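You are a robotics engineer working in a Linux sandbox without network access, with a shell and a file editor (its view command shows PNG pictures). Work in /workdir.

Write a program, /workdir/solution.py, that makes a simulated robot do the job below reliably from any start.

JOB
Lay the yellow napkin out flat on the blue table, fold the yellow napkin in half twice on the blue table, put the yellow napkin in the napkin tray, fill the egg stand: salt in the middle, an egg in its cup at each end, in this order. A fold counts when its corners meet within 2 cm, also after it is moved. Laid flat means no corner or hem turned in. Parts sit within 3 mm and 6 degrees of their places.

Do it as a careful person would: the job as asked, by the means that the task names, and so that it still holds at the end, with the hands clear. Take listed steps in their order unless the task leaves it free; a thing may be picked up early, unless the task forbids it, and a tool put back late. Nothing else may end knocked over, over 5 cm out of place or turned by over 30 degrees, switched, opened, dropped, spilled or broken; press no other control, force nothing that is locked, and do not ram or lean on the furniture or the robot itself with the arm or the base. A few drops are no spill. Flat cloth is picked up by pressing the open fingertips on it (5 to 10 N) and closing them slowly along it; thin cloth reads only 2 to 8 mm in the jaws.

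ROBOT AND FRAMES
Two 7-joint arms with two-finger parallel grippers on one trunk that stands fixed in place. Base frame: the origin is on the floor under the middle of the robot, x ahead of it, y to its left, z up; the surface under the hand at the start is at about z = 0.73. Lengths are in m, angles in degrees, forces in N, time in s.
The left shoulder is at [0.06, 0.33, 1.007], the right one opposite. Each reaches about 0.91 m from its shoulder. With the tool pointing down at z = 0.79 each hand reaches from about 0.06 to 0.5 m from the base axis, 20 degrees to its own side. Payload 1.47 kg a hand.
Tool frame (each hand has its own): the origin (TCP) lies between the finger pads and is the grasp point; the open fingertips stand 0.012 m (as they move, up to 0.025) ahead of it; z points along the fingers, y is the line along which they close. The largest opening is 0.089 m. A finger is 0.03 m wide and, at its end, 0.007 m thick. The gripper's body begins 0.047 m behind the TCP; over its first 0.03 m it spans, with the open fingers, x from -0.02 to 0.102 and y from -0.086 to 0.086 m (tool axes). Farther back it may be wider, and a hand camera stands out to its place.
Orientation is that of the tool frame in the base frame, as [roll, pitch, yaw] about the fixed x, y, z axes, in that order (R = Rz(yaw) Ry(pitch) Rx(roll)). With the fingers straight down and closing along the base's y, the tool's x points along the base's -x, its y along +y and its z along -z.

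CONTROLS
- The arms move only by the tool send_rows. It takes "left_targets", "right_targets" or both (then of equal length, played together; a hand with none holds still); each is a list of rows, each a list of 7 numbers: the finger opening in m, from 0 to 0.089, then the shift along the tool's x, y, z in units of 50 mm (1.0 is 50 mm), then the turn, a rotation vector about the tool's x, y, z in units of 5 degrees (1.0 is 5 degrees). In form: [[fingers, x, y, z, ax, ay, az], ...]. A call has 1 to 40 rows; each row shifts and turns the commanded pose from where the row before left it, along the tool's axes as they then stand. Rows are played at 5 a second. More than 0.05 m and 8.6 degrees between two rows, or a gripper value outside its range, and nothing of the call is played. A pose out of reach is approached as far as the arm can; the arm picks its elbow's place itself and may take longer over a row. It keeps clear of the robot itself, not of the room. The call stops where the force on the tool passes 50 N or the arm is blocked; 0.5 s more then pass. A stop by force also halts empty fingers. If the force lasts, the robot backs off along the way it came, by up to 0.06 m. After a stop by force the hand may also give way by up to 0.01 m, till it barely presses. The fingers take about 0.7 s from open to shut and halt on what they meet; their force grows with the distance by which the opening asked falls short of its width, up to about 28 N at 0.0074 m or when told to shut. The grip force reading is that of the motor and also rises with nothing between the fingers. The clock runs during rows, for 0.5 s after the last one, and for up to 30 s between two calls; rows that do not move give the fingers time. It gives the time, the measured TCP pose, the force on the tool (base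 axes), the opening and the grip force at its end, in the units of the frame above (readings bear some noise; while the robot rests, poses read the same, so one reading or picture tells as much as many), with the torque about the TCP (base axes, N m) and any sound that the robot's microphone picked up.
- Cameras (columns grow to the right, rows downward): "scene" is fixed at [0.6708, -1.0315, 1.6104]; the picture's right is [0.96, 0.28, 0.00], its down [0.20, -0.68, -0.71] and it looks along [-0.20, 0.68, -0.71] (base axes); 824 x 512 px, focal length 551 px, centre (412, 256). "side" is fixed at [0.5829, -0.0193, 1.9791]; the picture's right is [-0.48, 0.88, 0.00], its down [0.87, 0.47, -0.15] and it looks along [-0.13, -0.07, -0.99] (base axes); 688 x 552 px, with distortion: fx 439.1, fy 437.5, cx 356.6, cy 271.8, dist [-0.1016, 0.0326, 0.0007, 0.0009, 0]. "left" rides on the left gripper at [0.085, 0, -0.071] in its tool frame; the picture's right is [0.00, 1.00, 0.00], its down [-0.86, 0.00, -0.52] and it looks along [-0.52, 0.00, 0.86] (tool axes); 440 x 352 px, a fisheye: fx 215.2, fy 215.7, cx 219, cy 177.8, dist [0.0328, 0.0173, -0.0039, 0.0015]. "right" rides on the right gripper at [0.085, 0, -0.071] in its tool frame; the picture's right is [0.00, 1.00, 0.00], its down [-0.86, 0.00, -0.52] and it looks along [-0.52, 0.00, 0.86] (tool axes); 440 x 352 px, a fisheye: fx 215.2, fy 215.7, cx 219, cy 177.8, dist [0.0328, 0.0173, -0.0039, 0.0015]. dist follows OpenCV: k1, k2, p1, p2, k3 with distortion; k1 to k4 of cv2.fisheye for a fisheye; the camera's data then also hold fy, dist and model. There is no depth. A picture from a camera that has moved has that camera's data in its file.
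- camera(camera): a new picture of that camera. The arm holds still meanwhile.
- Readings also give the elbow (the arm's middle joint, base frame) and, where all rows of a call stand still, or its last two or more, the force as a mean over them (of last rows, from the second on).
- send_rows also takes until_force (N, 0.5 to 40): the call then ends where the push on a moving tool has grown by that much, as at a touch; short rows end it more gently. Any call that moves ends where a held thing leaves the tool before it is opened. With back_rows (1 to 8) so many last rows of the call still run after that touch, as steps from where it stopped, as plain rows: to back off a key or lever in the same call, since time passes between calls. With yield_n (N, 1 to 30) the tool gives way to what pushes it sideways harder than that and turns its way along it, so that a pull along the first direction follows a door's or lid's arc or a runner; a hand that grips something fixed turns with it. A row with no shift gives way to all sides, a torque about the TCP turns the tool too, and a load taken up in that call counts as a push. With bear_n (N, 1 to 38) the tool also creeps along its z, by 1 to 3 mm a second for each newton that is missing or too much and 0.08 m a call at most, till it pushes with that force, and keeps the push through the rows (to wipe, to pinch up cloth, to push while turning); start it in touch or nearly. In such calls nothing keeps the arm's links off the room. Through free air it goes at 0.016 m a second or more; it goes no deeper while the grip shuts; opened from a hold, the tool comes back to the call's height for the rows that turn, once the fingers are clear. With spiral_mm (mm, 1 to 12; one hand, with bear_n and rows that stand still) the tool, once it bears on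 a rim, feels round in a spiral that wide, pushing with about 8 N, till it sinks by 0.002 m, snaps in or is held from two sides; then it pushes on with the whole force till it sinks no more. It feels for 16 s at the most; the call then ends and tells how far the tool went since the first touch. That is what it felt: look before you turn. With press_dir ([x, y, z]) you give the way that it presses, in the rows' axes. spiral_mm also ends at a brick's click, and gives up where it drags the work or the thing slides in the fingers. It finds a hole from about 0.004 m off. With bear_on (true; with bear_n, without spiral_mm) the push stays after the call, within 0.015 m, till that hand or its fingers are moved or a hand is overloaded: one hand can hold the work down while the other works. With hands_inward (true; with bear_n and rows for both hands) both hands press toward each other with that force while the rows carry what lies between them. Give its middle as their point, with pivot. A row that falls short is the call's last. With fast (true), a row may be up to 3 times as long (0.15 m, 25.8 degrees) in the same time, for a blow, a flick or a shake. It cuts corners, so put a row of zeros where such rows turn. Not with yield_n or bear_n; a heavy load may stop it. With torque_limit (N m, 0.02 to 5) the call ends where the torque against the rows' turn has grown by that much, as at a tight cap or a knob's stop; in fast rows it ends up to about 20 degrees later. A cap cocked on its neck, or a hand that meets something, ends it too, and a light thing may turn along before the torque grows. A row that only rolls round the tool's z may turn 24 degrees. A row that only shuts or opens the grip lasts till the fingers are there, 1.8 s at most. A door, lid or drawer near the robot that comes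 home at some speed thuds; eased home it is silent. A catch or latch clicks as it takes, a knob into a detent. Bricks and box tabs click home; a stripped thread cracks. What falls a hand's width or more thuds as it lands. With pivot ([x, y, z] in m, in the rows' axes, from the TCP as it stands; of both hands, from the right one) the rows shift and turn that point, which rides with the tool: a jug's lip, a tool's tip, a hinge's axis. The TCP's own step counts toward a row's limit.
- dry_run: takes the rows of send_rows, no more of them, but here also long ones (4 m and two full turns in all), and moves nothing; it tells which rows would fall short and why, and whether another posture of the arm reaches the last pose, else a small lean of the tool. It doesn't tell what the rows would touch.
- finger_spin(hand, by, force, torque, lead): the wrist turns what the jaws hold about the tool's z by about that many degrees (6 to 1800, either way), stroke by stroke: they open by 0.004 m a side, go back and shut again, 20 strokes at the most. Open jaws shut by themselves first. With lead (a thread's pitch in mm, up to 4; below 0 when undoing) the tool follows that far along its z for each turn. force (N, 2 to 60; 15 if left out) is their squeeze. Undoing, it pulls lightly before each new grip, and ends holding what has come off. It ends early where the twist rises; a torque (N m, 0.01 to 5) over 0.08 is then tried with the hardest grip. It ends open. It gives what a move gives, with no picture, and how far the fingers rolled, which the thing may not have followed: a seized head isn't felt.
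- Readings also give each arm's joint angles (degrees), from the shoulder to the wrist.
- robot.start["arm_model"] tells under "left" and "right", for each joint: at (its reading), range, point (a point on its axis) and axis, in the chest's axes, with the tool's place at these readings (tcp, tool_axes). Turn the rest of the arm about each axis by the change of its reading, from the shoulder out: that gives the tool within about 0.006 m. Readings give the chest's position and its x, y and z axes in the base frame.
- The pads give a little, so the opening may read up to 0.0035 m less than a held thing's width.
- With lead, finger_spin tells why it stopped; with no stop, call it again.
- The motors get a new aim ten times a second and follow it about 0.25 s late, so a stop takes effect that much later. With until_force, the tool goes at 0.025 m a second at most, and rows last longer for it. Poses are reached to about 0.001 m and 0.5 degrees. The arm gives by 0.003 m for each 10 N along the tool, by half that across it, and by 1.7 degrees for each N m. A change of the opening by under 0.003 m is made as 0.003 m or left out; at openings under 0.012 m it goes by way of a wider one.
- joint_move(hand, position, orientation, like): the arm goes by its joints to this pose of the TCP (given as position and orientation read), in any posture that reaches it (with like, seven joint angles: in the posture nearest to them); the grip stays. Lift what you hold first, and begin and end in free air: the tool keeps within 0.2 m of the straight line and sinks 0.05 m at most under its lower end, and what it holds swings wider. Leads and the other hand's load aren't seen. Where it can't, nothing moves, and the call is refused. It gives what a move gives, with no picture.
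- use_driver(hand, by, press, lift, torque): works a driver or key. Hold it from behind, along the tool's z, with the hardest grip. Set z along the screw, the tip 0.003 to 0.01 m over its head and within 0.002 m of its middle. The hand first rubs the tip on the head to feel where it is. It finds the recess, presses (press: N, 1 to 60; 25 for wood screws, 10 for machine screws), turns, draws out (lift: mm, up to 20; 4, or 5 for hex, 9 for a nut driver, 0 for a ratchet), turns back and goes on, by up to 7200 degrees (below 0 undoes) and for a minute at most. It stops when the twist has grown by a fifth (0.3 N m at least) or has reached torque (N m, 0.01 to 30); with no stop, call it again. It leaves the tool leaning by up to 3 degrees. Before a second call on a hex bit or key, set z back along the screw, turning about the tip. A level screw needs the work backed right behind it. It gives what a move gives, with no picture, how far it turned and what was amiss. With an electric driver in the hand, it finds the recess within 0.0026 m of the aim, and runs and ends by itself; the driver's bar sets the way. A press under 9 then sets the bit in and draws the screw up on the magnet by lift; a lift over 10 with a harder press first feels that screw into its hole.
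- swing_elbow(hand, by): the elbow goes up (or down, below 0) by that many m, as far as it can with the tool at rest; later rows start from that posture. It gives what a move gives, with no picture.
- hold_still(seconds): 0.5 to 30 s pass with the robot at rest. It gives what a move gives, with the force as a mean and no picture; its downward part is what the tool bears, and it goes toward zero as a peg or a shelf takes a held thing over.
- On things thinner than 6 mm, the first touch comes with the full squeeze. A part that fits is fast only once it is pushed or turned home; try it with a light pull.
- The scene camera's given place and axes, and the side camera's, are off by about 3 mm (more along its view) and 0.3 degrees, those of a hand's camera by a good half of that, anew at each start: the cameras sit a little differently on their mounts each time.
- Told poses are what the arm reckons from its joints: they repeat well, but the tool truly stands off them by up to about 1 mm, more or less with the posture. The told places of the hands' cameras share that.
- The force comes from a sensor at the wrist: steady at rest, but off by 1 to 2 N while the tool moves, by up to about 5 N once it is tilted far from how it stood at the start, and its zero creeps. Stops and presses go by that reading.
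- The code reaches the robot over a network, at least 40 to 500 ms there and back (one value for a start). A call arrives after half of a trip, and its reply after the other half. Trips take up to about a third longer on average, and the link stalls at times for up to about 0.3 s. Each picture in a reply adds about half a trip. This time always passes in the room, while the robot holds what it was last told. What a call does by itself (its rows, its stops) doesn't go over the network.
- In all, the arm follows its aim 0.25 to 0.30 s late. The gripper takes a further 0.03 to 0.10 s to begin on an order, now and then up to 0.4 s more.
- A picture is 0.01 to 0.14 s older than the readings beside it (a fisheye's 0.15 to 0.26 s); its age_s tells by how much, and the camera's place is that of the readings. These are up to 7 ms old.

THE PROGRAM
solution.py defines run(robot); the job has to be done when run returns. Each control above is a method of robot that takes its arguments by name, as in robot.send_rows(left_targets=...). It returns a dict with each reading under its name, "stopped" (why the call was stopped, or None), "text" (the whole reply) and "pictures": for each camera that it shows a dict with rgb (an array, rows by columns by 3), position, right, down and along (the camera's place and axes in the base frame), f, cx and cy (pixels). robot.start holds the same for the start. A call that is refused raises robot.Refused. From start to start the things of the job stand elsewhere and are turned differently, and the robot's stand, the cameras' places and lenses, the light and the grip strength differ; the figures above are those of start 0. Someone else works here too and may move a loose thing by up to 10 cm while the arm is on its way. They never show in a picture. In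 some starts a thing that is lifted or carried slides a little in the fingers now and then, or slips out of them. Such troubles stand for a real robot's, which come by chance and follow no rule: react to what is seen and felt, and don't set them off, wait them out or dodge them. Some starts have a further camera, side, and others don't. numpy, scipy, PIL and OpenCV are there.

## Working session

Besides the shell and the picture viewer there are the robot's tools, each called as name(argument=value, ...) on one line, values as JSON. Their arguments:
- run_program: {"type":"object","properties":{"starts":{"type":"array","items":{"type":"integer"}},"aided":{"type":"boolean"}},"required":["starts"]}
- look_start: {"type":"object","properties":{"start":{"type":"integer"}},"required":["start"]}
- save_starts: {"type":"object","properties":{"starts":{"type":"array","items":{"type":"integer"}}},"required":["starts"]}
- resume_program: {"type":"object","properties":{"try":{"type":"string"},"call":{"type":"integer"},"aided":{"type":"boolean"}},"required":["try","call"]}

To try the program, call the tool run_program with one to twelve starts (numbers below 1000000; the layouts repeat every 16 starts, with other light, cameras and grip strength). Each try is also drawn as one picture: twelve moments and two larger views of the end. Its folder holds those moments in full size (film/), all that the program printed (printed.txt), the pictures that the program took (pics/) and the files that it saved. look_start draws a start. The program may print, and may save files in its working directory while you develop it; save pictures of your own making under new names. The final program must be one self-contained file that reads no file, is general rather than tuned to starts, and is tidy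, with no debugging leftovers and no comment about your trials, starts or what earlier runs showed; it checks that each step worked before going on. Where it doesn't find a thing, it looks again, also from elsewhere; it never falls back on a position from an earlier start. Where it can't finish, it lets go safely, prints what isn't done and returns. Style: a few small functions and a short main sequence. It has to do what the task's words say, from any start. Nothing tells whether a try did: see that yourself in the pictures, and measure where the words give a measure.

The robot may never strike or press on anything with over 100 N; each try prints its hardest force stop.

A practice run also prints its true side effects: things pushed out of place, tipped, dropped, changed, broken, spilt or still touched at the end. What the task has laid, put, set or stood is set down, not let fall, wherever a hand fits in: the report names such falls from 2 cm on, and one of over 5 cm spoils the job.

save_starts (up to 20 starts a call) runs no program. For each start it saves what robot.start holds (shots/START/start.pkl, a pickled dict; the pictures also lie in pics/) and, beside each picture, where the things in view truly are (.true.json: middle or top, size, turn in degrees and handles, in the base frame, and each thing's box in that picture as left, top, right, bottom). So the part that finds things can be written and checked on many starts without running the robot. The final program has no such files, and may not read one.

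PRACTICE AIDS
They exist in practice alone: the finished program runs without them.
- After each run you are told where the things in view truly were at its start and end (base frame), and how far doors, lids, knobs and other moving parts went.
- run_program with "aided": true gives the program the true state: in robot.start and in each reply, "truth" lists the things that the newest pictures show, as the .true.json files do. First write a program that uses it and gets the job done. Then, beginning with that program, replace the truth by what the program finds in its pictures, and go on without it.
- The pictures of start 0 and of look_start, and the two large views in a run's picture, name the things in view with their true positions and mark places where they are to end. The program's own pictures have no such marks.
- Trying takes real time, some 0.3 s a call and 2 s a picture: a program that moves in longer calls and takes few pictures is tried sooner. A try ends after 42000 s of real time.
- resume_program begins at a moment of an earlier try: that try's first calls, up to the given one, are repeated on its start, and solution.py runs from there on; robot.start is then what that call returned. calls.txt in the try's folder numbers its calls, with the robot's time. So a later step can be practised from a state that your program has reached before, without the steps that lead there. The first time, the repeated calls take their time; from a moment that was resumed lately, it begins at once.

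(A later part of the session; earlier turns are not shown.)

run_program(starts=[32,33,34,35,36,37,38,39,41,42,46,47], aided=true)

```text
start 32: the program ran to its end; ended at 339 s after 193 calls; force stops 0; side effects: none; picture: runs/031_start32/film.png
truly, at the start (base frame, m): yellow napkin middle [0.49, -0.239, 0.754], its own corners [[0.557, -0.243, 0.731], [0.499, -0.328, 0.733], [0.45, -0.306, 0.731], [0.51, -0.154, 0.731]], 19% lying open; blue table top [0.551, -0.215, 0.73], turned -90.0 degrees; tray top [0.43, -0.536, 0.736], turned -84.0 degrees; egg cup middle [0.474, 0.206, 0.753], turned -118.0 degrees; boiled egg middle [0.346, 0.148, 0.762], turned -98.0 degrees; egg cup middle [0.442, -0.053, 0.753], turned 177.0 degrees; boiled egg middle [0.454, 0.088, 0.758], turned -89.0 degrees; salt shaker middle [0.361, -0.059, 0.76], turned 162.0 degrees; napkin tray middle [0.43, -0.536, 0.744], turned -84.0 degrees; pulp egg holder middle [0.341, 0.111, 0.74], turned -98.0 degrees; egg stand middle [0.565, 0.12, 0.74], turned -90.0 degrees
truly, at the end (base frame, m): yellow napkin middle [0.428, -0.537, 0.741], its own corners [[0.328, -0.478, 0.741], [0.352, -0.475, 0.737], [0.344, -0.483, 0.763], [0.358, -0.463, 0.737]], 26% lying open; blue table top [0.551, -0.215, 0.73], turned -90.0 degrees; tray top [0.43, -0.536, 0.736], turned -84.0 degrees; egg cup middle [0.474, 0.206, 0.753], turned -118.0 degrees; boiled egg middle [0.346, 0.148, 0.762], turned -98.0 degrees; egg cup middle [0.662, 0.069, 0.753], turned 177.0 degrees; boiled egg middle [0.454, 0.088, 0.758], turned -89.0 degrees; salt shaker middle [0.361, 0.238, 0.76], turned 117.0 degrees; napkin tray middle [0.43, -0.536, 0.744], turned -84.0 degrees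; terrace window handle middle [0.774, -0.528, 1.349], turned to 0.0 degrees (shut 0.0, open 90.0)
truly, parts that move: radio tuning knob turns from 0 (shut) to 270 (open) degrees: 0 at the start, 0 to 0 on the way, 0 at the end; radio volume knob turns from 0 (shut) to 270 (open) degrees: 0 at the start, 0 to 0 on the way, 0 at the end; terrace window handle turns from 0 (shut) to 90 (open) degrees: 0 at the start, 0 to 0 on the way, 0 at the end; coaster drawer slides from 0 (shut) to 328 (open) mm: 0 at the start, 0 to 0 on the way, 0 at the end

start 33: the program ran to its end; ended at 319 s after 239 calls; force stops 1, the hardest at 52 N; side effects: none; picture: runs/031_start33/film.png
truly, at the start (base frame, m): yellow napkin middle [0.66, -0.182, 0.751], its own corners [[0.703, -0.204, 0.731], [0.646, -0.265, 0.731], [0.611, -0.209, 0.768], [0.715, -0.07, 0.731]], 21% lying open; blue table top [0.651, -0.165, 0.73], turned -90.0 degrees; tray top [0.56, -0.497, 0.736], turned -75.0 degrees; egg cup middle [0.543, 0.257, 0.753], turned 40.0 degrees; boiled egg middle [0.379, 0.292, 0.75], turned -137.0 degrees; egg cup middle [0.585, 0.114, 0.753], turned -8.0 degrees; boiled egg middle [0.453, 0.145, 0.762], turned -89.0 degrees; salt shaker middle [0.634, 0.031, 0.76], turned 63.0 degrees; pulp egg holder middle [0.453, 0.182, 0.74], turned -89.0 degrees; egg stand middle [0.665, 0.17, 0.74], turned -90.0 degrees; radio tuning knob middle [0.699, 0.581, 0.956], turned to 0.0 degrees (shut 0.0, open 270.0); napkin tray middle [0.56, -0.497, 0.744], turned -75.0 degrees
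truly, at the end (base frame, m): yellow napkin middle [0.559, -0.484, 0.741], its own corners [[0.445, -0.434, 0.743], [0.468, -0.436, 0.739], [0.491, -0.426, 0.741], [0.47, -0.464, 0.756]], 27% lying open; blue table top [0.651, -0.165, 0.73], turned -90.0 degrees; tray top [0.56, -0.497, 0.736], turned -75.0 degrees; egg cup middle [0.543, 0.257, 0.753], turned 40.0 degrees; boiled egg middle [0.379, 0.292, 0.75], turned -137.0 degrees; egg cup middle [0.585, 0.114, 0.753], turned -8.0 degrees; boiled egg middle [0.453, 0.145, 0.762], turned -89.0 degrees; salt shaker middle [0.538, 0.18, 0.76], turned 62.0 degrees; napkin tray middle [0.56, -0.497, 0.744], turned -75.0 degrees; terrace window handle middle [0.874, -0.478, 1.349], turned to 0.0 degrees (shut 0.0, open 90.0)
truly, parts that move: radio tuning knob turns from 0 (shut) to 270 (open) degrees: 0 at the start, 0 to 0 on the way, 0 at the end; terrace window handle turns from 0 (shut) to 90 (open) degrees: 0 at the start, 0 to 0 on the way, 0 at the end; radio volume knob turns from 0 (shut) to 270 (open) degrees: 0 at the start, 0 to 0 on the way, 0 at the end; coaster drawer slides from 0 (shut) to 328 (open) mm: 0 at the start, 0 to 0 on the way, 0 at the end

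start 34: the program ran to its end; ended at 354 s after 232 calls; force stops 0; side effects: none; picture: runs/031_start34/film.png
truly, at the start (base frame, m): yellow napkin middle [0.553, -0.116, 0.75], its own corners [[0.618, -0.109, 0.731], [0.605, -0.201, 0.731], [0.535, -0.185, 0.731], [0.562, -0.022, 0.731]], 18% lying open; blue table top [0.601, -0.115, 0.73], turned -90.0 degrees; tray top [0.604, -0.388, 0.736], turned -91.0 degrees; egg cup middle [0.508, 0.334, 0.753], turned 92.0 degrees; boiled egg middle [0.319, 0.29, 0.758], turned 144.0 degrees; egg cup middle [0.511, 0.165, 0.753], turned 174.0 degrees; boiled egg middle [0.382, -0.007, 0.758], turned -58.0 degrees; salt shaker middle [0.348, 0.071, 0.76], turned -87.0 degrees; napkin tray middle [0.604, -0.388, 0.744], turned -91.0 degrees; pulp egg holder middle [0.4, 0.22, 0.74], turned -90.0 degrees; egg stand middle [0.615, 0.22, 0.74], turned -90.0 degrees
truly, at the end (base frame, m): yellow napkin middle [0.611, -0.397, 0.74], its own corners [[0.518, -0.336, 0.738], [0.523, -0.353, 0.741], [0.554, -0.281, 0.737], [0.644, -0.411, 0.747]], 28% lying open; blue table top [0.601, -0.115, 0.73], turned -90.0 degrees; tray top [0.604, -0.388, 0.736], turned -91.0 degrees; egg cup middle [0.508, 0.334, 0.753], turned 92.0 degrees; boiled egg middle [0.319, 0.29, 0.758], turned 144.0 degrees; egg cup middle [0.511, 0.165, 0.753], turned 174.0 degrees; boiled egg middle [0.401, 0.183, 0.762], turned -58.0 degrees; salt shaker middle [0.491, 0.248, 0.76], turned -87.0 degrees; napkin tray middle [0.604, -0.388, 0.744], turned -91.0 degrees; pulp egg holder middle [0.4, 0.22, 0.74], turned -90.0 degrees
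truly, parts that move: radio tuning knob turns from 0 (shut) to 270 (open) degrees: 0 at the start, 0 to 0 on the way, 0 at the end; radio volume knob turns from 0 (shut) to 270 (open) degrees: 0 at the start, 0 to 0 on the way, 0 at the end; coaster drawer slides from 0 (shut) to 328 (open) mm: 0 at the start, 0 to 0 on the way, 0 at the end

start 35: the program ran to its end; ended at 121 s after 227 calls; force stops 0; side effects: none; picture: runs/031_start35/film.png
truly, at the start (base frame, m): yellow napkin middle [0.527, -0.234, 0.749], its own corners [[0.6, -0.239, 0.731], [0.586, -0.324, 0.734], [0.511, -0.295, 0.731], [0.529, -0.136, 0.731]], 23% lying open; blue table top [0.601, -0.215, 0.73], turned -90.0 degrees; tray top [0.605, -0.517, 0.736], turned -95.0 degrees; egg cup middle [0.522, 0.105, 0.753], turned -3.0 degrees; boiled egg middle [0.345, 0.152, 0.758], turned 54.0 degrees; egg cup middle [0.594, -0.033, 0.753], turned 9.0 degrees; boiled egg middle [0.422, -0.063, 0.758], turned -116.0 degrees; salt shaker middle [0.435, 0.258, 0.76], turned 151.0 degrees; pulp egg holder middle [0.4, 0.12, 0.74], turned -90.0 degrees; napkin tray middle [0.605, -0.517, 0.744], turned -95.0 degrees; egg stand middle [0.615, 0.12, 0.74], turned -90.0 degrees; radio tuning knob middle [0.649, 0.531, 0.956], turned to 0.0 degrees (shut 0.0, open 270.0)
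truly, at the end (base frame, m): yellow napkin middle [0.639, -0.176, 0.744], its own corners [[0.485, -0.165, 0.731], [0.685, -0.142, 0.754], [0.641, -0.231, 0.732], [0.528, -0.092, 0.733]], 24% lying open; blue table top [0.601, -0.215, 0.73], turned -90.0 degrees; tray top [0.605, -0.517, 0.736], turned -95.0 degrees; egg cup middle [0.522, 0.105, 0.753], turned -3.0 degrees; boiled egg middle [0.345, 0.152, 0.758], turned 54.0 degrees; egg cup middle [0.508, 0.188, 0.753], turned 25.0 degrees; boiled egg middle [0.399, 0.082, 0.762], turned -117.0 degrees; salt shaker middle [0.435, 0.258, 0.76], turned 151.0 degrees; pulp egg holder middle [0.4, 0.12, 0.74], turned -90.0 degrees; egg stand middle [0.615, 0.12, 0.74], turned -90.0 degrees; napkin tray middle [0.605, -0.517, 0.744], turned -95.0 degrees
truly, parts that move: radio tuning knob turns from 0 (shut) to 270 (open) degrees: 0 at the start, 0 to 0 on the way, 0 at the end; terrace window handle turns from 0 (shut) to 90 (open) degrees: 0 at the start, 0 to 0 on the way, 0 at the end; radio volume knob turns from 0 (shut) to 270 (open) degrees: 0 at the start, 0 to 0 on the way, 0 at the end; coaster drawer slides from 0 (shut) to 328 (open) mm: 0 at the start, 0 to 0 on the way, 0 at the end

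start 36: the program ran to its end; ended at 209 s after 143 calls; force stops 0; side effects: none; picture: runs/031_start36/film.png
truly, at the start (base frame, m): yellow napkin middle [0.632, -0.195, 0.751], its own corners [[0.671, -0.238, 0.731], [0.616, -0.306, 0.732], [0.579, -0.185, 0.731], [0.68, -0.11, 0.731]], 18% lying open; blue table top [0.701, -0.165, 0.73], turned -90.0 degrees; tray top [0.714, -0.423, 0.736], turned -76.0 degrees; egg cup middle [0.56, 0.301, 0.753], turned -84.0 degrees; boiled egg middle [0.482, 0.296, 0.758], turned -25.0 degrees; egg cup middle [0.555, 0.047, 0.753], turned -51.0 degrees; boiled egg middle [0.476, -0.036, 0.758], turned 89.0 degrees; salt shaker middle [0.631, 0.272, 0.76], turned -178.0 degrees; pulp egg holder middle [0.5, 0.17, 0.74], turned -90.0 degrees; egg stand middle [0.715, 0.17, 0.74], turned -90.0 degrees
truly, at the end (base frame, m): yellow napkin middle [0.605, -0.111, 0.732], its own corners [[0.764, -0.279, 0.738], [0.439, -0.269, 0.731], [0.442, 0.06, 0.731], [0.77, 0.053, 0.743]], 96% lying open; blue table top [0.701, -0.165, 0.73], turned -90.0 degrees; tray top [0.714, -0.424, 0.736], turned -76.0 degrees; egg cup middle [0.56, 0.301, 0.753], turned -84.0 degrees; boiled egg middle [0.482, 0.296, 0.758], turned -25.0 degrees; egg cup middle [0.594, 0.148, 0.753], turned -31.0 degrees; boiled egg middle [0.502, 0.133, 0.762], turned 89.0 degrees; salt shaker middle [0.631, 0.272, 0.76], turned -178.0 degrees; pulp egg holder middle [0.5, 0.17, 0.74], turned -90.0 degrees
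truly, parts that move: terrace window handle turns from 0 (shut) to 90 (open) degrees: 0 at the start, 0 to 0 on the way, 0 at the end; radio tuning knob turns from 0 (shut) to 270 (open) degrees: 0 at the start, 0 to 0 on the way, 0 at the end; radio volume knob turns from 0 (shut) to 270 (open) degrees: 0 at the start, 0 to 0 on the way, 0 at the end; coaster drawer slides from 0 (shut) to 328 (open) mm: 0 at the start, 0 to 0 on the way, 0 at the end

start 37: the program ran to its end; ended at 350 s after 235 calls; force stops 1, the hardest at 53 N; side effects: none; picture: runs/031_start37/film.png
truly, at the start (base frame, m): yellow napkin middle [0.441, -0.096, 0.751], its own corners [[0.516, -0.093, 0.731], [0.486, -0.186, 0.731], [0.426, -0.164, 0.731], [0.433, 0.031, 0.731]], 21% lying open; blue table top [0.551, -0.115, 0.73], turned -90.0 degrees; tray top [0.452, -0.367, 0.736], turned -117.0 degrees; egg cup middle [0.428, 0.334, 0.753], turned -98.0 degrees; boiled egg middle [0.327, 0.326, 0.758], turned 25.0 degrees; egg cup middle [0.352, 0.102, 0.753], turned 173.0 degrees; boiled egg middle [0.328, 0.242, 0.75], turned -71.0 degrees; salt shaker middle [0.49, 0.053, 0.76], turned 147.0 degrees; pulp egg holder middle [0.419, 0.221, 0.74], turned -97.0 degrees; egg stand middle [0.565, 0.22, 0.74], turned -90.0 degrees; radio tuning knob middle [0.599, 0.631, 0.956], turned to 0.0 degrees (shut 0.0, open 270.0); napkin tray middle [0.452, -0.367, 0.744], turned -117.0 degrees
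truly, at the end (base frame, m): yellow napkin middle [0.451, -0.372, 0.741], its own corners [[0.411, -0.287, 0.737], [0.428, -0.288, 0.744], [0.43, -0.254, 0.747], [0.428, -0.286, 0.751]], 25% lying open; blue table top [0.551, -0.115, 0.73], turned -90.0 degrees; tray top [0.452, -0.367, 0.736], turned -117.0 degrees; egg cup middle [0.428, 0.334, 0.753], turned -98.0 degrees; boiled egg middle [0.327, 0.326, 0.758], turned 25.0 degrees; egg cup middle [0.671, 0.18, 0.753], turned 172.0 degrees; boiled egg middle [0.328, 0.242, 0.75], turned -71.0 degrees; salt shaker middle [0.67, 0.271, 0.76], turned 147.0 degrees; napkin tray middle [0.452, -0.367, 0.744], turned -117.0 degrees; terrace window handle middle [0.775, -0.428, 1.349], turned to 0.0 degrees (shut 0.0, open 90.0); pulp egg holder middle [0.419, 0.221, 0.74], turned -97.0 degrees
truly, parts that move: radio tuning knob turns from 0 (shut) to 270 (open) degrees: 0 at the start, 0 to 0 on the way, 0 at the end; terrace window handle turns from 0 (shut) to 90 (open) degrees: 0 at the start, 0 to 0 on the way, 0 at the end; radio volume knob turns from 0 (shut) to 270 (open) degrees: 0 at the start, 0 to 0 on the way, 0 at the end; coaster drawer slides from 0 (shut) to 328 (open) mm: 0 at the start, 0 to 0 on the way, 0 at the end

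start 38: the program ran to its end; ended at 411 s after 260 calls; force stops 0; side effects: none; picture: runs/031_start38/film.png
truly, at the start (base frame, m): yellow napkin middle [0.556, -0.181, 0.75], its own corners [[0.624, -0.173, 0.731], [0.601, -0.263, 0.732], [0.532, -0.254, 0.731], [0.546, -0.066, 0.731]], 20% lying open; blue table top [0.651, -0.165, 0.73], turned -90.0 degrees; tray top [0.561, -0.405, 0.736], turned -103.0 degrees; egg cup middle [0.574, 0.233, 0.753], turned 139.0 degrees; boiled egg middle [0.41, 0.282, 0.758], turned 96.0 degrees; egg cup middle [0.478, -0.049, 0.753], turned -149.0 degrees; boiled egg middle [0.414, 0.047, 0.758], turned 69.0 degrees; salt shaker middle [0.477, 0.06, 0.76], turned 47.0 degrees; pulp egg holder middle [0.45, 0.17, 0.74], turned -90.0 degrees; egg stand middle [0.665, 0.17, 0.74], turned -90.0 degrees; napkin tray middle [0.561, -0.405, 0.744], turned -103.0 degrees
truly, at the end (base frame, m): yellow napkin middle [0.555, -0.422, 0.743], its own corners [[0.49, -0.329, 0.739], [0.519, -0.334, 0.756], [0.569, -0.426, 0.741], [0.556, -0.338, 0.754]], 24% lying open; blue table top [0.651, -0.165, 0.73], turned -90.0 degrees; tray top [0.561, -0.405, 0.736], turned -103.0 degrees; egg cup middle [0.574, 0.233, 0.753], turned 139.0 degrees; boiled egg middle [0.41, 0.282, 0.758], turned 96.0 degrees; egg cup middle [0.529, 0.292, 0.752], turned -102.0 degrees; boiled egg middle [0.45, 0.132, 0.762], turned 39.0 degrees; salt shaker middle [0.558, 0.157, 0.76], turned 47.0 degrees; napkin tray middle [0.561, -0.405, 0.744], turned -103.0 degrees; terrace window handle middle [0.874, -0.478, 1.349], turned to 0.0 degrees (shut 0.0, open 90.0); pulp egg holder middle [0.45, 0.17, 0.74], turned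 -90.0 degrees
truly, parts that move: terrace window handle turns from 0 (shut) to 90 (open) degrees: 0 at the start, 0 to 0 on the way, 0 at the end; radio tuning knob turns from 0 (shut) to 270 (open) degrees: 0 at the start, 0 to 0 on the way, 0 at the end; radio volume knob turns from 0 (shut) to 270 (open) degrees: 0 at the start, 0 to 0 on the way, 0 at the end; coaster drawer slides from 0 (shut) to 328 (open) mm: 0 at the start, 0 to 0 on the way, 0 at the end

start 39: the program ran to its end; ended at 340 s after 234 calls; force stops 1, the hardest at 51 N; side effects: none; picture: runs/031_start39/film.png
truly, at the start (base frame, m): yellow napkin middle [0.61, -0.187, 0.752], its own corners [[0.663, -0.22, 0.731], [0.599, -0.284, 0.731], [0.578, -0.206, 0.731], [0.649, -0.074, 0.731]], 19% lying open; blue table top [0.651, -0.165, 0.73], turned -90.0 degrees; tray top [0.677, -0.481, 0.736], turned -117.0 degrees; egg cup middle [0.484, 0.292, 0.753], turned 33.0 degrees; boiled egg middle [0.376, 0.256, 0.758], turned -129.0 degrees; egg cup middle [0.562, 0.012, 0.753], turned -1.0 degrees; boiled egg middle [0.43, 0.025, 0.758], turned 55.0 degrees; salt shaker middle [0.579, 0.206, 0.76], turned 4.0 degrees; pulp egg holder middle [0.45, 0.17, 0.74], turned -90.0 degrees; egg stand middle [0.665, 0.17, 0.74], turned -90.0 degrees
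truly, at the end (base frame, m): yellow napkin middle [0.65, -0.435, 0.745], its own corners [[0.564, -0.287, 0.734], [0.577, -0.305, 0.743], [0.598, -0.571, 0.753], [0.603, -0.574, 0.742]], 43% lying open; blue table top [0.651, -0.165, 0.73], turned -90.0 degrees; tray top [0.677, -0.481, 0.736], turned -117.0 degrees; egg cup middle [0.484, 0.292, 0.753], turned 33.0 degrees; boiled egg middle [0.376, 0.256, 0.758], turned -129.0 degrees; egg cup middle [0.54, 0.139, 0.753], turned 59.0 degrees; boiled egg middle [0.448, 0.134, 0.762], turned 55.0 degrees; salt shaker middle [0.579, 0.206, 0.76], turned 4.0 degrees; napkin tray middle [0.677, -0.481, 0.744], turned -117.0 degrees; terrace window handle middle [0.874, -0.478, 1.349], turned to 0.0 degrees (shut 0.0, open 90.0)
truly, parts that move: terrace window handle turns from 0 (shut) to 90 (open) degrees: 0 at the start, 0 to 0 on the way, 0 at the end; radio tuning knob turns from 0 (shut) to 270 (open) degrees: 0 at the start, 0 to 0 on the way, 0 at the end; radio volume knob turns from 0 (shut) to 270 (open) degrees: 0 at the start, 0 to 0 on the way, 0 at the end; coaster drawer slides from 0 (shut) to 328 (open) mm: 0 at the start, 0 to 0 on the way, 0 at the end

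start 41: the program ran to its end; ended at 298 s after 236 calls; force stops 0; side effects: none; picture: runs/031_start41/film.png
truly, at the start (base frame, m): yellow napkin middle [0.486, -0.138, 0.75], its own corners [[0.554, -0.137, 0.731], [0.532, -0.216, 0.733], [0.44, -0.202, 0.731], [0.505, -0.026, 0.731]], 22% lying open; blue table top [0.601, -0.115, 0.73], turned -90.0 degrees; tray top [0.574, -0.366, 0.736], turned -89.0 degrees; egg cup middle [0.488, 0.297, 0.753], turned 72.0 degrees; boiled egg middle [0.393, 0.354, 0.758], turned -148.0 degrees; egg cup middle [0.494, 0.21, 0.753], turned -99.0 degrees; boiled egg middle [0.383, 0.188, 0.762], turned -90.0 degrees; salt shaker middle [0.476, 0.026, 0.76], turned 126.0 degrees; pulp egg holder middle [0.383, 0.225, 0.74], turned -90.0 degrees; egg stand middle [0.615, 0.22, 0.74], turned -90.0 degrees; napkin tray middle [0.574, -0.366, 0.744], turned -89.0 degrees
truly, at the end (base frame, m): yellow napkin middle [0.564, -0.373, 0.744], its own corners [[0.622, -0.333, 0.76], [0.479, -0.433, 0.74], [0.47, -0.407, 0.752], [0.47, -0.442, 0.738]], 21% lying open; blue table top [0.601, -0.115, 0.73], turned -90.0 degrees; tray top [0.574, -0.367, 0.736], turned -89.0 degrees; egg cup middle [0.488, 0.297, 0.753], turned 72.0 degrees; boiled egg middle [0.393, 0.354, 0.758], turned -148.0 degrees; egg cup middle [0.494, 0.21, 0.753], turned -99.0 degrees; boiled egg middle [0.383, 0.188, 0.762], turned -90.0 degrees; salt shaker middle [0.546, 0.339, 0.76], turned 66.0 degrees; napkin tray middle [0.574, -0.367, 0.744], turned -89.0 degrees; terrace window handle middle [0.825, -0.428, 1.349], turned to 0.0 degrees (shut 0.0, open 90.0); pulp egg holder middle [0.383, 0.225, 0.74], turned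 -90.0 degrees
truly, parts that move: terrace window handle turns from 0 (shut) to 90 (open) degrees: 0 at the start, 0 to 0 on the way, 0 at the end; radio tuning knob turns from 0 (shut) to 270 (open) degrees: 0 at the start, 0 to 0 on the way, 0 at the end; radio volume knob turns from 0 (shut) to 270 (open) degrees: 0 at the start, 0 to 0 on the way, 0 at the end; coaster drawer slides from 0 (shut) to 328 (open) mm: 0 at the start, 0 to 0 on the way, 0 at the end

start 42: the program ran to its end; ended at 1731 s after 5173 calls; force stops 0; side effects: none; picture: runs/031_start42/film.png
truly, at the start (base frame, m): yellow napkin middle [0.613, -0.121, 0.754], its own corners [[0.644, -0.15, 0.731], [0.582, -0.214, 0.731], [0.576, -0.161, 0.757], [0.643, 0.006, 0.732]], 17% lying open; blue table top [0.651, -0.165, 0.73], turned -90.0 degrees; tray top [0.63, -0.507, 0.736], turned -95.0 degrees; egg cup middle [0.584, 0.235, 0.753], turned -3.0 degrees; boiled egg middle [0.5, 0.274, 0.758], turned -174.0 degrees; egg cup middle [0.589, 0.133, 0.753], turned 89.0 degrees; boiled egg middle [0.442, 0.044, 0.762], turned -106.0 degrees; salt shaker middle [0.464, 0.184, 0.76], turned -172.0 degrees; pulp egg holder middle [0.453, 0.08, 0.74], turned -106.0 degrees; egg stand middle [0.665, 0.17, 0.74], turned -90.0 degrees
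truly, at the end (base frame, m): yellow napkin middle [0.664, -0.192, 0.739], its own corners [[0.481, -0.2, 0.731], [0.694, -0.355, 0.731], [0.852, -0.162, 0.738], [0.626, -0.075, 0.731]], 59% lying open; blue table top [0.651, -0.165, 0.73], turned -90.0 degrees; tray top [0.63, -0.507, 0.736], turned -95.0 degrees; egg cup middle [0.584, 0.235, 0.753], turned -3.0 degrees; boiled egg middle [0.5, 0.274, 0.758], turned -174.0 degrees; egg cup middle [0.589, 0.133, 0.753], turned 89.0 degrees; boiled egg middle [0.442, 0.044, 0.762], turned -106.0 degrees; salt shaker middle [0.464, 0.184, 0.76], turned -172.0 degrees; egg stand middle [0.665, 0.17, 0.74], turned -90.0 degrees; pulp egg holder middle [0.453, 0.08, 0.74], turned -106.0 degrees; napkin tray middle [0.63, -0.507, 0.744], turned -95.0 degrees
truly, parts that move: terrace window handle turns from 0 (shut) to 90 (open) degrees: 0 at the start, 0 to 0 on the way, 0 at the end

start 46: the program ran to its end; ended at 347 s after 235 calls; force stops 2, the hardest at 51 N; side effects: none; picture: runs/031_start46/film.png
truly, at the start (base frame, m): yellow napkin middle [0.603, -0.031, 0.75], its own corners [[0.679, -0.026, 0.731], [0.649, -0.123, 0.732], [0.597, -0.094, 0.731], [0.6, 0.095, 0.736]], 23% lying open; blue table top [0.651, -0.065, 0.73], turned -90.0 degrees; tray top [0.648, -0.396, 0.736], turned -66.0 degrees; egg cup middle [0.545, 0.346, 0.753], turned 40.0 degrees; boiled egg middle [0.435, 0.302, 0.762], turned -79.0 degrees; egg cup middle [0.546, 0.266, 0.753], turned 180.0 degrees; boiled egg middle [0.449, 0.229, 0.762], turned -79.0 degrees; salt shaker middle [0.412, 0.096, 0.76], turned 104.0 degrees; pulp egg holder middle [0.442, 0.266, 0.74], turned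 -79.0 degrees; egg stand middle [0.665, 0.27, 0.74], turned -90.0 degrees; napkin tray middle [0.648, -0.396, 0.744], turned -66.0 degrees
truly, at the end (base frame, m): yellow napkin middle [0.645, -0.404, 0.741], its own corners [[0.546, -0.389, 0.743], [0.562, -0.384, 0.745], [0.534, -0.348, 0.737], [0.542, -0.358, 0.739]], 27% lying open; blue table top [0.651, -0.065, 0.73], turned -90.0 degrees; tray top [0.648, -0.396, 0.736], turned -66.0 degrees; egg cup middle [0.545, 0.346, 0.753], turned 40.0 degrees; boiled egg middle [0.435, 0.302, 0.762], turned -79.0 degrees; egg cup middle [0.546, 0.266, 0.753], turned 180.0 degrees; boiled egg middle [0.449, 0.229, 0.762], turned -79.0 degrees; salt shaker middle [0.416, 0.387, 0.76], turned 59.0 degrees; napkin tray middle [0.648, -0.396, 0.744], turned -66.0 degrees; terrace window handle middle [0.875, -0.378, 1.349], turned to 0.0 degrees (shut 0.0, open 90.0)
truly, parts that move: terrace window handle turns from 0 (shut) to 90 (open) degrees: 0 at the start, 0 to 0 on the way, 0 at the end; radio tuning knob turns from 0 (shut) to 270 (open) degrees: 0 at the start, 0 to 0 on the way, 0 at the end; radio volume knob turns from 0 (shut) to 270 (open) degrees: 0 at the start, 0 to 0 on the way, 0 at the end; coaster drawer slides from 0 (shut) to 328 (open) mm: 0 at the start, 0 to 0 on the way, 0 at the end

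start 47: the program ran to its end; ended at 484 s after 318 calls; force stops 0; side effects: none; picture: runs/031_start47/film.png
truly, at the start (base frame, m): yellow napkin middle [0.637, -0.146, 0.753], its own corners [[0.696, -0.152, 0.731], [0.639, -0.251, 0.731], [0.569, -0.185, 0.731], [0.654, -0.028, 0.731]], 17% lying open; tray top [0.654, -0.475, 0.736], turned -124.0 degrees; egg cup middle [0.565, 0.18, 0.753], turned -57.0 degrees; boiled egg middle [0.456, 0.262, 0.758], turned 104.0 degrees; egg cup middle [0.595, 0.029, 0.753], turned -93.0 degrees; boiled egg middle [0.465, 0.129, 0.762], turned -76.0 degrees; salt shaker middle [0.451, -0.056, 0.76], turned -99.0 degrees; pulp egg holder middle [0.456, 0.165, 0.74], turned -76.0 degrees; egg stand middle [0.665, 0.17, 0.74], turned -90.0 degrees
truly, at the end (base frame, m): yellow napkin middle [0.654, -0.466, 0.742], its own corners [[0.554, -0.488, 0.739], [0.587, -0.489, 0.74], [0.526, -0.485, 0.745], [0.564, -0.471, 0.75]], 28% lying open; blue table top [0.651, -0.165, 0.73], turned -90.0 degrees; tray top [0.654, -0.475, 0.736], turned -124.0 degrees; egg cup middle [0.565, 0.18, 0.753], turned -57.0 degrees; boiled egg middle [0.456, 0.262, 0.758], turned 104.0 degrees; egg cup middle [0.539, 0.262, 0.753], turned -47.0 degrees; boiled egg middle [0.465, 0.129, 0.762], turned -76.0 degrees; salt shaker middle [0.539, 0.121, 0.76], turned -24.0 degrees; napkin tray middle [0.654, -0.475, 0.744], turned -124.0 degrees; terrace window handle middle [0.874, -0.478, 1.349], turned to 0.0 degrees (shut 0.0, open 90.0)
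truly, parts that move: terrace window handle turns from 0 (shut) to 90 (open) degrees: 0 at the start, 0 to 0 on the way, 0 at the end; radio tuning knob turns from 0 (shut) to 270 (open) degrees: 0 at the start, 0 to 0 on the way, 0 at the end; radio volume knob turns from 0 (shut) to 270 (open) degrees: 0 at the start, 0 to 0 on the way, 0 at the end; coaster drawer slides from 0 (shut) to 328 (open) mm: 0 at the start, 0 to 0 on the way, 0 at the end
```

```bash
cd /workdir; for d in runs/031_*; do echo "== $d"; grep -v -E 'joints|UNW|quad|seen|still|rim |lower|picked|TRUTH|CANNOT|stretched|pinch' $d/log.txt | sed -E "s/own=.*top/top/; s/\{'bite.*'fold_bite': ([0-9.]+), 'tilted': (\w+).*'corner': (\w+), 'high': ([0-9.]+)\}/\1 \2 \3 \4/; s/ targets.*//" | cut -c1-110 | grep -v -E ' view ' | tr '\n' '|' | tr -s ' '; echo; done
```

```text
== runs/031_start32
 4.6 PATCH [0.457, -0.187] 0 front 0.272 tray [0.4324, -0.5358] 6.076| 14.9 lens [-1.7503, 0.7666, 0.0]| 36.5 STOP stopped in row 6 (left hand): the force on the tool changed by as much as was asked| 67.5 STOP stopped in row 6 (left hand): the force on the tool changed by as much as was asked| 80.0 BAR 1.159 14 0.157 [0.0, 0.0] flip [-0.9, 1.0]| 101.7 STOP stopped in row 11 (right hand): the force on the tool changed by as much as was asked| 121.7 BAR 3.545 whole -65 0.272 [0.0, 1.0] flip [1.0, 1.0]| 143.2 STOP stopped in row 4 (left hand): the force on the tool changed by as much as was asked| 165.2 BAR 6.491 whole -3 0.275 [0.81, 1.0] flip [0.9, 1.0]| 186.4 STOP stopped in row 5 (right hand): the force on the tool changed by as much as was asked| 209.8 lens right [3.0914, 0.6893, 0.0]| 213.8 FOLD 0.033 True False 0.19 end [0.606, -0.1909] yaw 2.712 span 0.308| 243.8 SLIDE 75 [-0.0853, 0.0066]| 262.7 FOLD 0.044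 False False 0.19 end [0.6077, -0.2216] yaw -6.958 span 0.122| 297.9 STOW 0.044 False False 0.19 cost 6.333 tray [0.4291, -0.5353] 6.384 turn 108.417|
== runs/031_start33
 3.8 PATCH [0.553, -0.14] 0 front 0.368 tray [0.5608, -0.501] 14.526| 11.7 lens [1.4885, -1.4644, 0.0]| 30.0 STOP stopped in row 5 (left hand): the force on the tool changed by as much as was asked| 48.0 BAR 0.738 -2 0.107 [0.0, 0.0] flip [1.0, 0.7]| 65.9 STOP stopped in row 3 (left hand): the force on the tool changed by as much as was asked| 78.7 BAR 1.500 14 0.142 [0.0, 0.0] flip [1.0, 1.0]| 90.1 STOP stopped in row 3 (left hand): the force on the tool passed its limit at 52 N (the readings are fro| 95.7 STOP stopped in row 2 (right hand): the force on the tool changed by as much as was asked (hand on the | 107.8 BAR 3.363 -8 0.247 [0.0, 1.0] flip [1.0, 1.0]| 124.9 STOP stopped in row 6 (right hand): the force on the tool changed by as much as was asked| 137.8 BAR 6.098 whole 85 0.295 [0.91, 1.0] flip [1.0, 1.0]| 143.1 SHORT {'left': [-0.002, 0.022, 0.012], 'right': [-0.001, -0.0, 0.0]} ['left hand out of reach, approach| 144.9 SHORT {'left': [0.0, 0.001, -0.037], 'right': [-0.0, -0.0, -0.027]} ['left hand out of reach, approache| 148.6 BAR 3.553 whole 88 0.282 [0.93, 1.0] flip [0.1, 1.0]| 163.8 SHORT {'left': [0.09, -0.214, -0.188], 'right': [0.366, 0.053, -0.186]} ['left hand out of reach, appro| 181.5 STOP stopped in row 39 (left hand): the force on the tool changed by as much as was asked| 193.9 BAR 3.543 83 0.292 [0.66, 1.0] flip [1.0, 1.0]| 211.4 STOP stopped in row 4 (left hand): the force on the tool changed by as much as was asked| 227.7 lens right [1.0869, 3.3287, 0.0]| 230.7 FOLD 0.024 False False 0.19 end [0.7185, -0.1277] yaw 0.988 span 0.306| 249.5 SLIDE 75 [-0.0879, -0.0142]| 264.3 FOLD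 0.044 True False 0.19 end [0.7073, -0.1816] yaw -12.387 span 0.124| 289.8 STOW 0.044 True False 0.19 cost 6.805 tray [0.5596, -0.4977] 14.567 turn 116.442|
== runs/031_start34
 4.2 PATCH [0.505, -0.072] 0 front 0.320 tray [0.6047, -0.3892] -0.785| 13.6 lens [1.7598, -1.1208, 0.0]| 34.6 STOP stopped in row 12 (left hand): the force on the tool changed by as much as was asked| 63.0 STOP stopped in row 6 (left hand): the force on the tool changed by as much as was asked| 79.5 BAR 1.307 11 0.158 [0.0, 0.0] flip [0.6, 0.2]| 101.5 STOP stopped in row 17 (right hand): the force on the tool changed by as much as was asked| 115.8 BAR 3.328 -50 0.219 [0.0, 1.0] flip [1.0, 1.0]| 135.3 STOP stopped in row 4 (left hand): the force on the tool changed by as much as was asked| 153.1 BAR 3.107 -19 0.149 [0.0, 1.0] flip [1.0, 1.0]| 169.4 SHORT {'left': [0.202, 0.061, -0.084], 'right': [0.157, 0.061, -0.077]} ['left hand out of reach, appro| 170.8 STOP stopped in row 3 (right hand): the force on the tool changed by as much as was asked (hand on the | 186.7 BAR 3.473 7 0.247 [0.0, 1.0] flip [1.0, 1.0]| 206.9 STOP stopped in row 5 (left hand): the force on the tool changed by as much as was asked| 226.6 lens right [1.7921, 1.9326, 0.0]| 230.1 SLIDE -9.823 [-0.009, 0.014]| 243.7 FOLD 0.044 True True 0.09 end [0.6445, -0.0742] yaw -0.193 span 0.298| 268.4 SLIDE 75 [-0.0791, 0.0027]| 286.8 FOLD 0.024 False True 0.09 end [0.6676, -0.1358] yaw -14.189 span 0.120| 316.3 STOW 0.024 False True 0.09 cost 17.756 tray [0.6029, -0.3875] -0.834 turn 99.714|
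== runs/031_start35
 3.9 PATCH [0.503, -0.182] 0 front 0.318 tray [0.6069, -0.5163] 85.675| 12.3 lens [-1.0381, 0.9364, 0.0]| 29.9 STOP stopped in row 12 (left hand): the force on the tool changed by as much as was asked| 56.3 STOP stopped in row 5 (left hand): the force on the tool changed by as much as was asked| 65.4 SHORT {'left': [0.074, -0.039, -0.0], 'right': [0.017, -0.197, -0.017]} ['right hand out of reach, appr|right hand would fall short: row 1, 2|right hand|right hand|right hand would fall short: |right hand would fall short: ro|right hand would fall short: row 1, 2,|right hand would fall short: row 1, 2|right hand wo|right hand would fall short: r|right hand would fall short: r|right hand would fall sh|right hand would fall short: row 1, 2,|right hand would fall |right hand would fall short: row |right hand would fall short: row 1|right hand would fall short: row 1|right hand would fall short: row 1, 2,|right hand would fall short: r|right hand would fall short: r|right hand would fall short:|right hand would fall short: ro|right hand |right hand would fall short|right hand wo|right han|right|righ|right han|right hand would fall short: row 1|right hand would fall shor|right hand would fall shor|right hand would fall|right hand would fall sh|right hand would fall short: row 1, 2,|right hand would fall short: row 1|right hand would fall short: |right hand would fall short: row 1, 2,|right hand|righ|right hand would fall shor|right hand would f|right hand would fall short: row 1|right hand would f|right hand would fall sho|r|right hand would fall short: |ri|right hand would fall |right hand would fall short: row 1, 2|right han|right hand would fall short: r|right hand would fall short: ro|right hand would fall s|right hand would fall shor|right hand would fall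 short: row |right hand would fall short: row|right hand would fall short: row 1, 2,|right hand would fall shor|right hand would|right han|right hand would fall short: |right hand woul|right hand wo|right |right hand would fall short: r|right hand would fall s|right hand would fall short: r|right han|right hand would fall short: r|right hand would fall short: row |right hand would fall short: row 1, 2|right hand would fall short: |right hand|r|right hand would fall sh|r|right hand would fall shor|right hand wo|r|right hand would f|r|right hand would fall short: |right hand would fall short: row 1, 2,|right hand would fall|right hand would fall s|ri|right hand w|right hand would fall sh|right hand would fall short: ro|right hand wo|right hand would fall short: r|right hand would fall |right h|right hand would fall short:| 66.4 BAR -0.199 0 0.000 [0.0] flip [0.0]| 108.1 SHORT {'left': [0.0, 0.0, 0.0], 'right': [0.273, 0.027, -0.2]} ['right hand out of reach, approached as|right hand woul|righ| 115.8 bar, whole = choose_bar(arms, table, patch, outline, avoid, chance) ~~~~~~~~~~^^^^|
== runs/031_start36
 3.8 PATCH [0.599, -0.1078] 0 front 0.414 tray [0.7141, -0.4243] 14.283| 11.9 lens [0.629, -0.1571, 0.0]| 29.8 STOP stopped in row 12 (left hand): the force on the tool changed by as much as was asked| 53.6 STOP stopped in row 3 (left hand): the force on the tool changed by as much as was asked| 68.2 BAR 1.012 -1 0.147 [0.0, 0.0] flip [0.1, 0.7]| 87.1 STOP stopped in row 9 (right hand): the force on the tool changed by as much as was asked| 99.6 BAR 3.505 -26 0.241 [0.0, 1.0] flip [1.0, 1.0]| 116.7 STOP stopped in row 3 (left hand): the force on the tool changed by as much as was asked| 128.7 BAR 4.258 3 0.298 [0.46, 1.0] flip [1.0, 1.0]| 144.4 STOP stopped in row 3 (right hand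): the force on the tool changed by as much as was asked| 156.3 BAR 4.305 0 0.293 [0.51, 0.86] flip [1.0, 1.0]| 173.0 STOP stopped in row 4 (right hand): the force on the tool changed by as much as was asked| 193.3 lens right [0.5065, 0.9377, 0.0]| 196.4 SLIDE -2.173 [0.0157, 0.0065]| 208.3 twice(lambda: fold(arms, table, outline, patch.away, (INSET, INSET), np.array([0.5, 0.5]))) |
== runs/031_start37
 3.4 PATCH [0.495, -0.045] -12 front 0.270 tray [0.4508, -0.3684] 62.622| 12.2 lens [-2.6291, -2.3127, 0.0]| 32.4 STOP stopped in row 6 (left hand): the force on the tool changed by as much as was asked| 59.7 STOP stopped in row 6 (left hand): the force on the tool changed by as much as was asked| 71.2 BAR 1.107 26 0.179 [0.0, 0.0] flip [-1.0, 0.6]| 92.2 STOP stopped in row 15 (right hand): the force on the tool changed by as much as was asked| 105.9 BAR 2.946 -77 0.159 [0.0, 1.0] flip [1.0, 1.0]| 119.6 STOP stopped in row 3 (left hand): the force on the tool passed its limit at 53 N (the readings are fro| 120.6 STOP stopped in row 1 (right hand): the force on the tool changed by as much as was asked (hand on the | 136.3 SHORT {'left': [0.012, 0.007, 0.02], 'right': [-0.037, -0.022, -0.027]} []| 136.3 BAR 2.911 76 0.260 [0.0, 1.0] flip [1.0, 1.0]| 155.8 STOP stopped in row 4 (right hand): the force on the tool changed by as much as was asked| 169.4 BAR 4.802 whole 78 0.307 [0.36, 0.15] flip [1.0, 1.0]| 202.1 BAR 4.985 whole -12 0.306 [0.67, 0.0] flip [-1.0, -0.9]| 220.9 STOP stopped in row 2 (left hand): the force on the tool changed by as much as was asked| 242.2 lens right [0.7405, 0.9946, 0.0]| 246.7 FOLD 0.024 False True 0.09 end [0.6552, -0.0819] yaw -13.280 span 0.309| 270.5 SLIDE 75 [-0.1055, 0.0227]| 288.2 FOLD 0.033 True True 0.09 end [0.6209, -0.1271] yaw -27.212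 span 0.112| 316.9 STOW 0.033 True True 0.09 cost 14.583 tray [0.4497, -0.3673] 62.607 turn 90.599|
== runs/031_start38
 3.9 PATCH [0.583, -0.099] -8 front 0.368 tray [0.5609, -0.4082] 77.257| 13.1 lens [-1.367, 0.1581, 0.0]| 31.8 STOP stopped in row 13 (left hand): the force on the tool changed by as much as was asked| 53.9 STOP stopped in row 7 (left hand): the held thing left the tool| 85.4 STOP stopped in row 6 (left hand): the force on the tool changed by as much as was asked| 112.0 STOP stopped in row 6 (left hand): the force on the tool changed by as much as was asked| 127.8 BAR 1.113 12 0.147 [0.0, 0.0] flip [0.4, -1.0]| 149.1 STOP stopped in row 15 (right hand): the force on the tool changed by as much as was asked| 163.3 BAR 3.206 -47 0.212 [0.0, 1.0] flip [0.9, 1.0]| 182.8 STOP stopped in row 5 (left hand): the force on the tool changed by as much as was asked| 196.7 BAR 5.795 whole 74 0.304 [1.0, 1.0] flip [1.0, 1.0]| 231.1 BAR 4.609 whole -11 0.290 [0.17, 1.0] flip [-0.7, -1.0]| 250.6 STOP stopped in row 4 (left hand): the force on the tool changed by as much as was asked| 265.1 BAR 5.223 whole -6 0.288 [0.57, 1.0] flip [-0.8, -0.7]| 284.1 STOP stopped in row 4 (right hand): the force on the tool changed by as much as was asked| 303.3 lens right [-1.3162, 1.4535, 0.0]| 306.7 FOLD 0.033 False True 0.09 end [0.7054, -0.1134] yaw -7.517 span 0.292| 330.6 SLIDE 75 [-0.0756, 0.0143]| 347.4 FOLD 0.024 True True 0.09 end [0.7313, -0.1529] yaw -16.180 span 0.102| 377.7 STOW 0.024 True True 0.09 cost 23.083 tray [0.5621, -0.4062] 76.918 turn 78.906|
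== runs/031_start39
 3.8 PATCH [0.555, -0.122] 0 front 0.370 tray [0.6793, -0.4791] 63.140| 12.3 lens [-1.5638, -0.6296, 0.0]| 30.2 STOP stopped in row 13 (left hand): the force on the tool changed by as much as was asked| 54.9 STOP stopped in row 5 (left hand): the force on the tool changed by as much as was asked| 70.3 BAR 1.322 -14 0.176 [0.0, 0.0] flip [0.7, 0.3]| 91.5 STOP stopped in row 14 (left hand): the force on the tool changed by as much as was asked| 105.9 BAR 3.096 -42 0.179 [0.0, 1.0] flip [1.0, 1.0]| 121.1 STOP stopped in row 8 (left hand): the force on the tool passed its limit at 51 N (the readings are fro| 123.8 STOP stopped in row 10 (right hand): the force on the tool changed by as much as was asked| 138.4 BAR 5.926 whole 6 0.273 [0.79, 1.0] flip [0.7, 0.7]| 156.6 STOP stopped in row 6 (left hand): the force on the tool changed by as much as was asked| 179.4 BAR 6.189 whole 12 0.301 [0.35, 1.0] flip [1.0, 1.0]| 198.0 STOP stopped in row 3 (left hand): the force on the tool changed by as much as was asked| 212.0 BAR 5.930 whole 0 0.317 [0.63, 1.0] flip [-1.0, -1.0]| 224.0 STOP stopped in row 3 (right hand): the held thing left the tool| 237.4 lens right [0.5825, -1.9293, 0.0]| 240.7 FOLD 0.044 True True 0.09 end [0.6824, -0.1171] yaw 5.607 span 0.309| 262.4 SLIDE 75 [-0.0717, -0.0017]| 279.5 FOLD 0.024 False True 0.09 end [0.7244, -0.1526] yaw -8.908 span 0.100| 291.2 SHORT {'left': [-0.254, 0.04, 0.027], 'right': [-0.272, 0.041, 0.029]} ['right hand out of reach, appro| 294.4 SHORT {'left': [-0.001, -0.005, 0.0], 'right': [0.001, 0.019, 0.007]} []| 304.8 STOW 0.024 False True 0.09 cost 49.257 tray [0.6787, -0.481] 63.082 turn 106.361|
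== runs/031_start41
 3.2 PATCH [0.501, -0.062] 0 front 0.316 tray [0.5737, -0.3674] 0.853| 11.3 lens [-1.1008, -0.6806, 0.0]| 31.0 STOP stopped in row 12 (left hand): the force on the tool changed by as much as was asked| 41.1 BAR 1.091 13 0.116 [0.0, 0.0] flip [0.7, -1.0]| 56.4 STOP stopped in row 5 (left hand): the force on the tool changed by as much as was asked| 67.3 BAR 2.569 -46 0.113 [0.0, 1.0] flip [1.0, 1.0]| 82.6 STOP stopped in row 2 (left hand): the force on the tool changed by as much as was asked (hand on the o| 93.8 BAR 5.737 whole 81 0.279 [1.0, 1.0] flip [0.7, 1.0]| 111.3 STOP stopped in row 4 (right hand): the force on the tool changed by as much as was asked| 123.0 BAR 3.107 74 0.272 [0.46, 1.0] flip [1.0, -0.2]| 140.3 STOP stopped in row 6 (right hand): the force on the tool changed by as much as was asked| 152.5 BAR 3.362 13 0.271 [0.97, 0.0] flip [1.0, 1.0]| 168.4 STOP stopped in row 4 (left hand): the force on the tool changed by as much as was asked| 190.2 lens right [2.4708, 0.2019, 0.0]| 193.2 SLIDE -1.352 [0.0109, 0.0186]| 205.1 FOLD 0.044 False False 0.19 end [0.6405, -0.0647] yaw -1.466 span 0.305| 223.8 SLIDE 75 [-0.0744, 0.003]| 238.5 FOLD 0.024 True False 0.19 end [0.6672, -0.1161] yaw -14.408 span 0.113| 262.9 STOW 0.024 True False 0.19 cost 9.107 tray [0.5718, -0.3676] 0.706 turn 193.471|
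== runs/031_start42
 4.0 PATCH [0.553, -0.184] 0 front 0.368 tray [0.6321, -0.5084] 85.409| 14.1 BAR 1.093 -23 0.169 [0.0, 0.0] flip [1.0, 0.9]| 35.9 STOP stopped in row 13 (right hand): the force on the tool changed by as much as was asked| 51.2 BAR 2.850 -44 0.158 [0.0, 1.0] flip [1.0, 1.0]| 67.6 SHORT {'left': [0.323, 0.04, -0.251], 'right': [0.218, 0.082, -0.231]} ['left hand out of reach, approa| 71.4 SHORT {'left': [0.317, -0.04, -0.242], 'right': [0.201, 0.159, -0.214]} ['left hand out of reach, appro| 73.2 SHORT {'left': [-0.053, 0.02, 0.092], 'right': [-0.189, 0.074, 0.136]} ['left hand out of reach, approa| 76.1 SHORT {'left': [-0.056, 0.021, 0.081], 'right': [-0.178, 0.063, 0.12]} ['left hand out of reach, approa| 83.2 SHORT {'left': [-0.028, -0.007, -0.07], 'right': [-0.008, 0.002, -0.104]} ['left hand out of reach, app| 84.8 SHORT {'left': [0.339, -0.251, -0.252], 'right': [0.18, -0.081, -0.284]} ['left hand out of reach, appr| 84.8 BAR -0.201 0 0.000 [0.0] flip [0.9]|1007.7 SHORT {'left': [0.335, -0.248, -0.192]} ['left hand out of reach, approached as far as the arm can: row|1024.8 SHORT {'left': [0.334, -0.247, -0.19], 'right': [-0.075, -0.011, -0.185]} ['left hand out of reach, app|1024.8 bar, whole = choose_bar(arms, table, patch, outline, avoid, chance) ~~~~~~~~~~^^^^|
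== runs/031_start46
 3.9 PATCH [0.551, -0.034] 0 front 0.366 tray [0.6472, -0.3975] 24.200| 13.2 lens [-0.2857, 0.0249, 0.0]| 33.9 STOP stopped in row 6 (left hand): the force on the tool changed by as much as was asked| 49.4 BAR 1.435 -10 0.092 [0.0, 0.0] flip [1.0, 0.8]| 61.1 SHORT {'left': [-0.004, 0.012, -0.019], 'right': [-0.005, -0.01, -0.02]} ['left hand out of reach, appr| 62.8 SHORT {'left': [0.239, 0.052, -0.351], 'right': [0.218, 0.045, -0.324]} ['left hand out of reach, appro| 64.6 STOP stopped in row 5 (right hand): the force on the tool changed by as much as was asked (hand on the | 80.4 BAR 3.017 -67 0.170 [0.0, 1.0] flip [1.0, 1.0]| 95.9 STOP stopped in row 6 (left hand): the force on the tool passed its limit at 51 N (the readings are fro| 96.8 STOP stopped in row 1 (right hand): the force on the tool changed by as much as was asked (hand on the | 108.8 STOP stopped in row 5 (right hand): the force on the tool passed its limit at 50 N (the readings are fr| 111.8 BAR 3.533 3 0.245 [0.0, 1.0] flip [0.9, 1.0]| 131.4 STOP stopped in row 6 (left hand): the force on the tool changed by as much as was asked| 149.6 BAR 6.279 whole 1 0.279 [1.0, 1.0] flip [-0.7, -0.8]| 167.6 STOP stopped in row 4 (left hand): the force on the tool changed by as much as was asked| 180.9 BAR 5.755 whole -1 0.294 [0.31, 0.9] flip [0.7, 1.0]| 200.1 STOP stopped in row 4 (left hand): the force on the tool changed by as much as was asked| 220.1 lens right [1.5348, 0.5047, 0.0]| 223.6 SLIDE 2.633 [0.0045, -0.006]| 237.2 FOLD 0.024 True False 0.19 end [0.7069, -0.0361] yaw -0.340 span 0.309| 261.1 SLIDE 75 [-0.0728, 0.0049]| 278.2 FOLD 0.024 False False 0.19 end [0.7264, -0.0758] yaw -13.663 span 0.114| 309.9 STOW 0.024 False False 0.19 cost 7.349 tray [0.6455, -0.3972] 24.066 turn 122.260|
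== runs/031_start47
 4.1 PATCH [0.553, -0.113] 0 front 0.368 tray [0.6556, -0.4743] 56.012| 13.1 lens [0.5066, -0.1256, 0.0]| 33.4 STOP stopped in row 6 (left hand): the force on the tool changed by as much as was asked| 60.1 STOP stopped in row 6 (left hand): the force on the tool changed by as much as was asked| 76.2 BAR 1.075 -2 0.162 [0.0, 0.0] flip [0.2, 0.0]| 97.5 STOP stopped in row 9 (left hand): the force on the tool changed by as much as was asked| 113.0 BAR 3.311 -30 0.222 [0.0, 1.0] flip [0.9, 1.0]| 131.6 STOP stopped in row 4 (left hand): the force on the tool changed by as much as was asked| 144.9 BAR 5.348 whole -4 0.274 [0.12, 1.0] flip [0.6, 0.7]| 164.2 STOP stopped in row 5 (left hand): the force on the tool changed by as much as was asked| 178.9 BAR 3.750 -1 0.289 [0.0, 1.0] flip [0.9, 1.0]| 196.9 STOP stopped in row 4 (right hand): the force on the tool changed by as much as was asked| 213.5 BAR 3.412 -2 0.282 [0.69, 0.0] flip [1.0, 0.8]| 231.3 STOP stopped in row 4 (left hand): the force on the tool changed by as much as was asked| 249.0 BAR 3.983 whole 20 0.273 [0.58, 0.0] flip [0.7, 0.6]| 267.4 STOP stopped in row 4 (right hand): the force on the tool changed by as much as was asked| 281.3 BAR 3.408 4 0.283 [0.67, 0.0] flip [1.0, 0.9]| 299.6 STOP stopped in row 4 (right hand): the force on the tool changed by as much as was asked| 319.6 BAR 3.712 12 0.289 [0.0, 1.0] flip [1.0, 1.0]| 338.4 STOP stopped in row 4 (right hand): the force on the tool changed by as much as was asked| 358.2 lens right [1.314, 0.5071, 0.0]| 361.6 SLIDE 0.864 [0.0097, -0.0122]| 375.1 FOLD 0.033 True False 0.19 end [0.703, -0.1143] yaw -0.748 span 0.303| 399.5 SLIDE 75 [-0.0871, 0.0027]| 413.6 SHORT {'left': [-0.001, -0.001, -0.078], 'right': [-0.001, 0.0, -0.043]} ['left hand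 out of reach, appr| 416.5 FOLD 0.044 False False 0.19 end [0.7053, -0.1579] yaw -11.478 span 0.118| 447.7 STOW 0.044 False False 0.19 cost 7.287 tray [0.6546, -0.4732] 56.079 turn 159.363|
```

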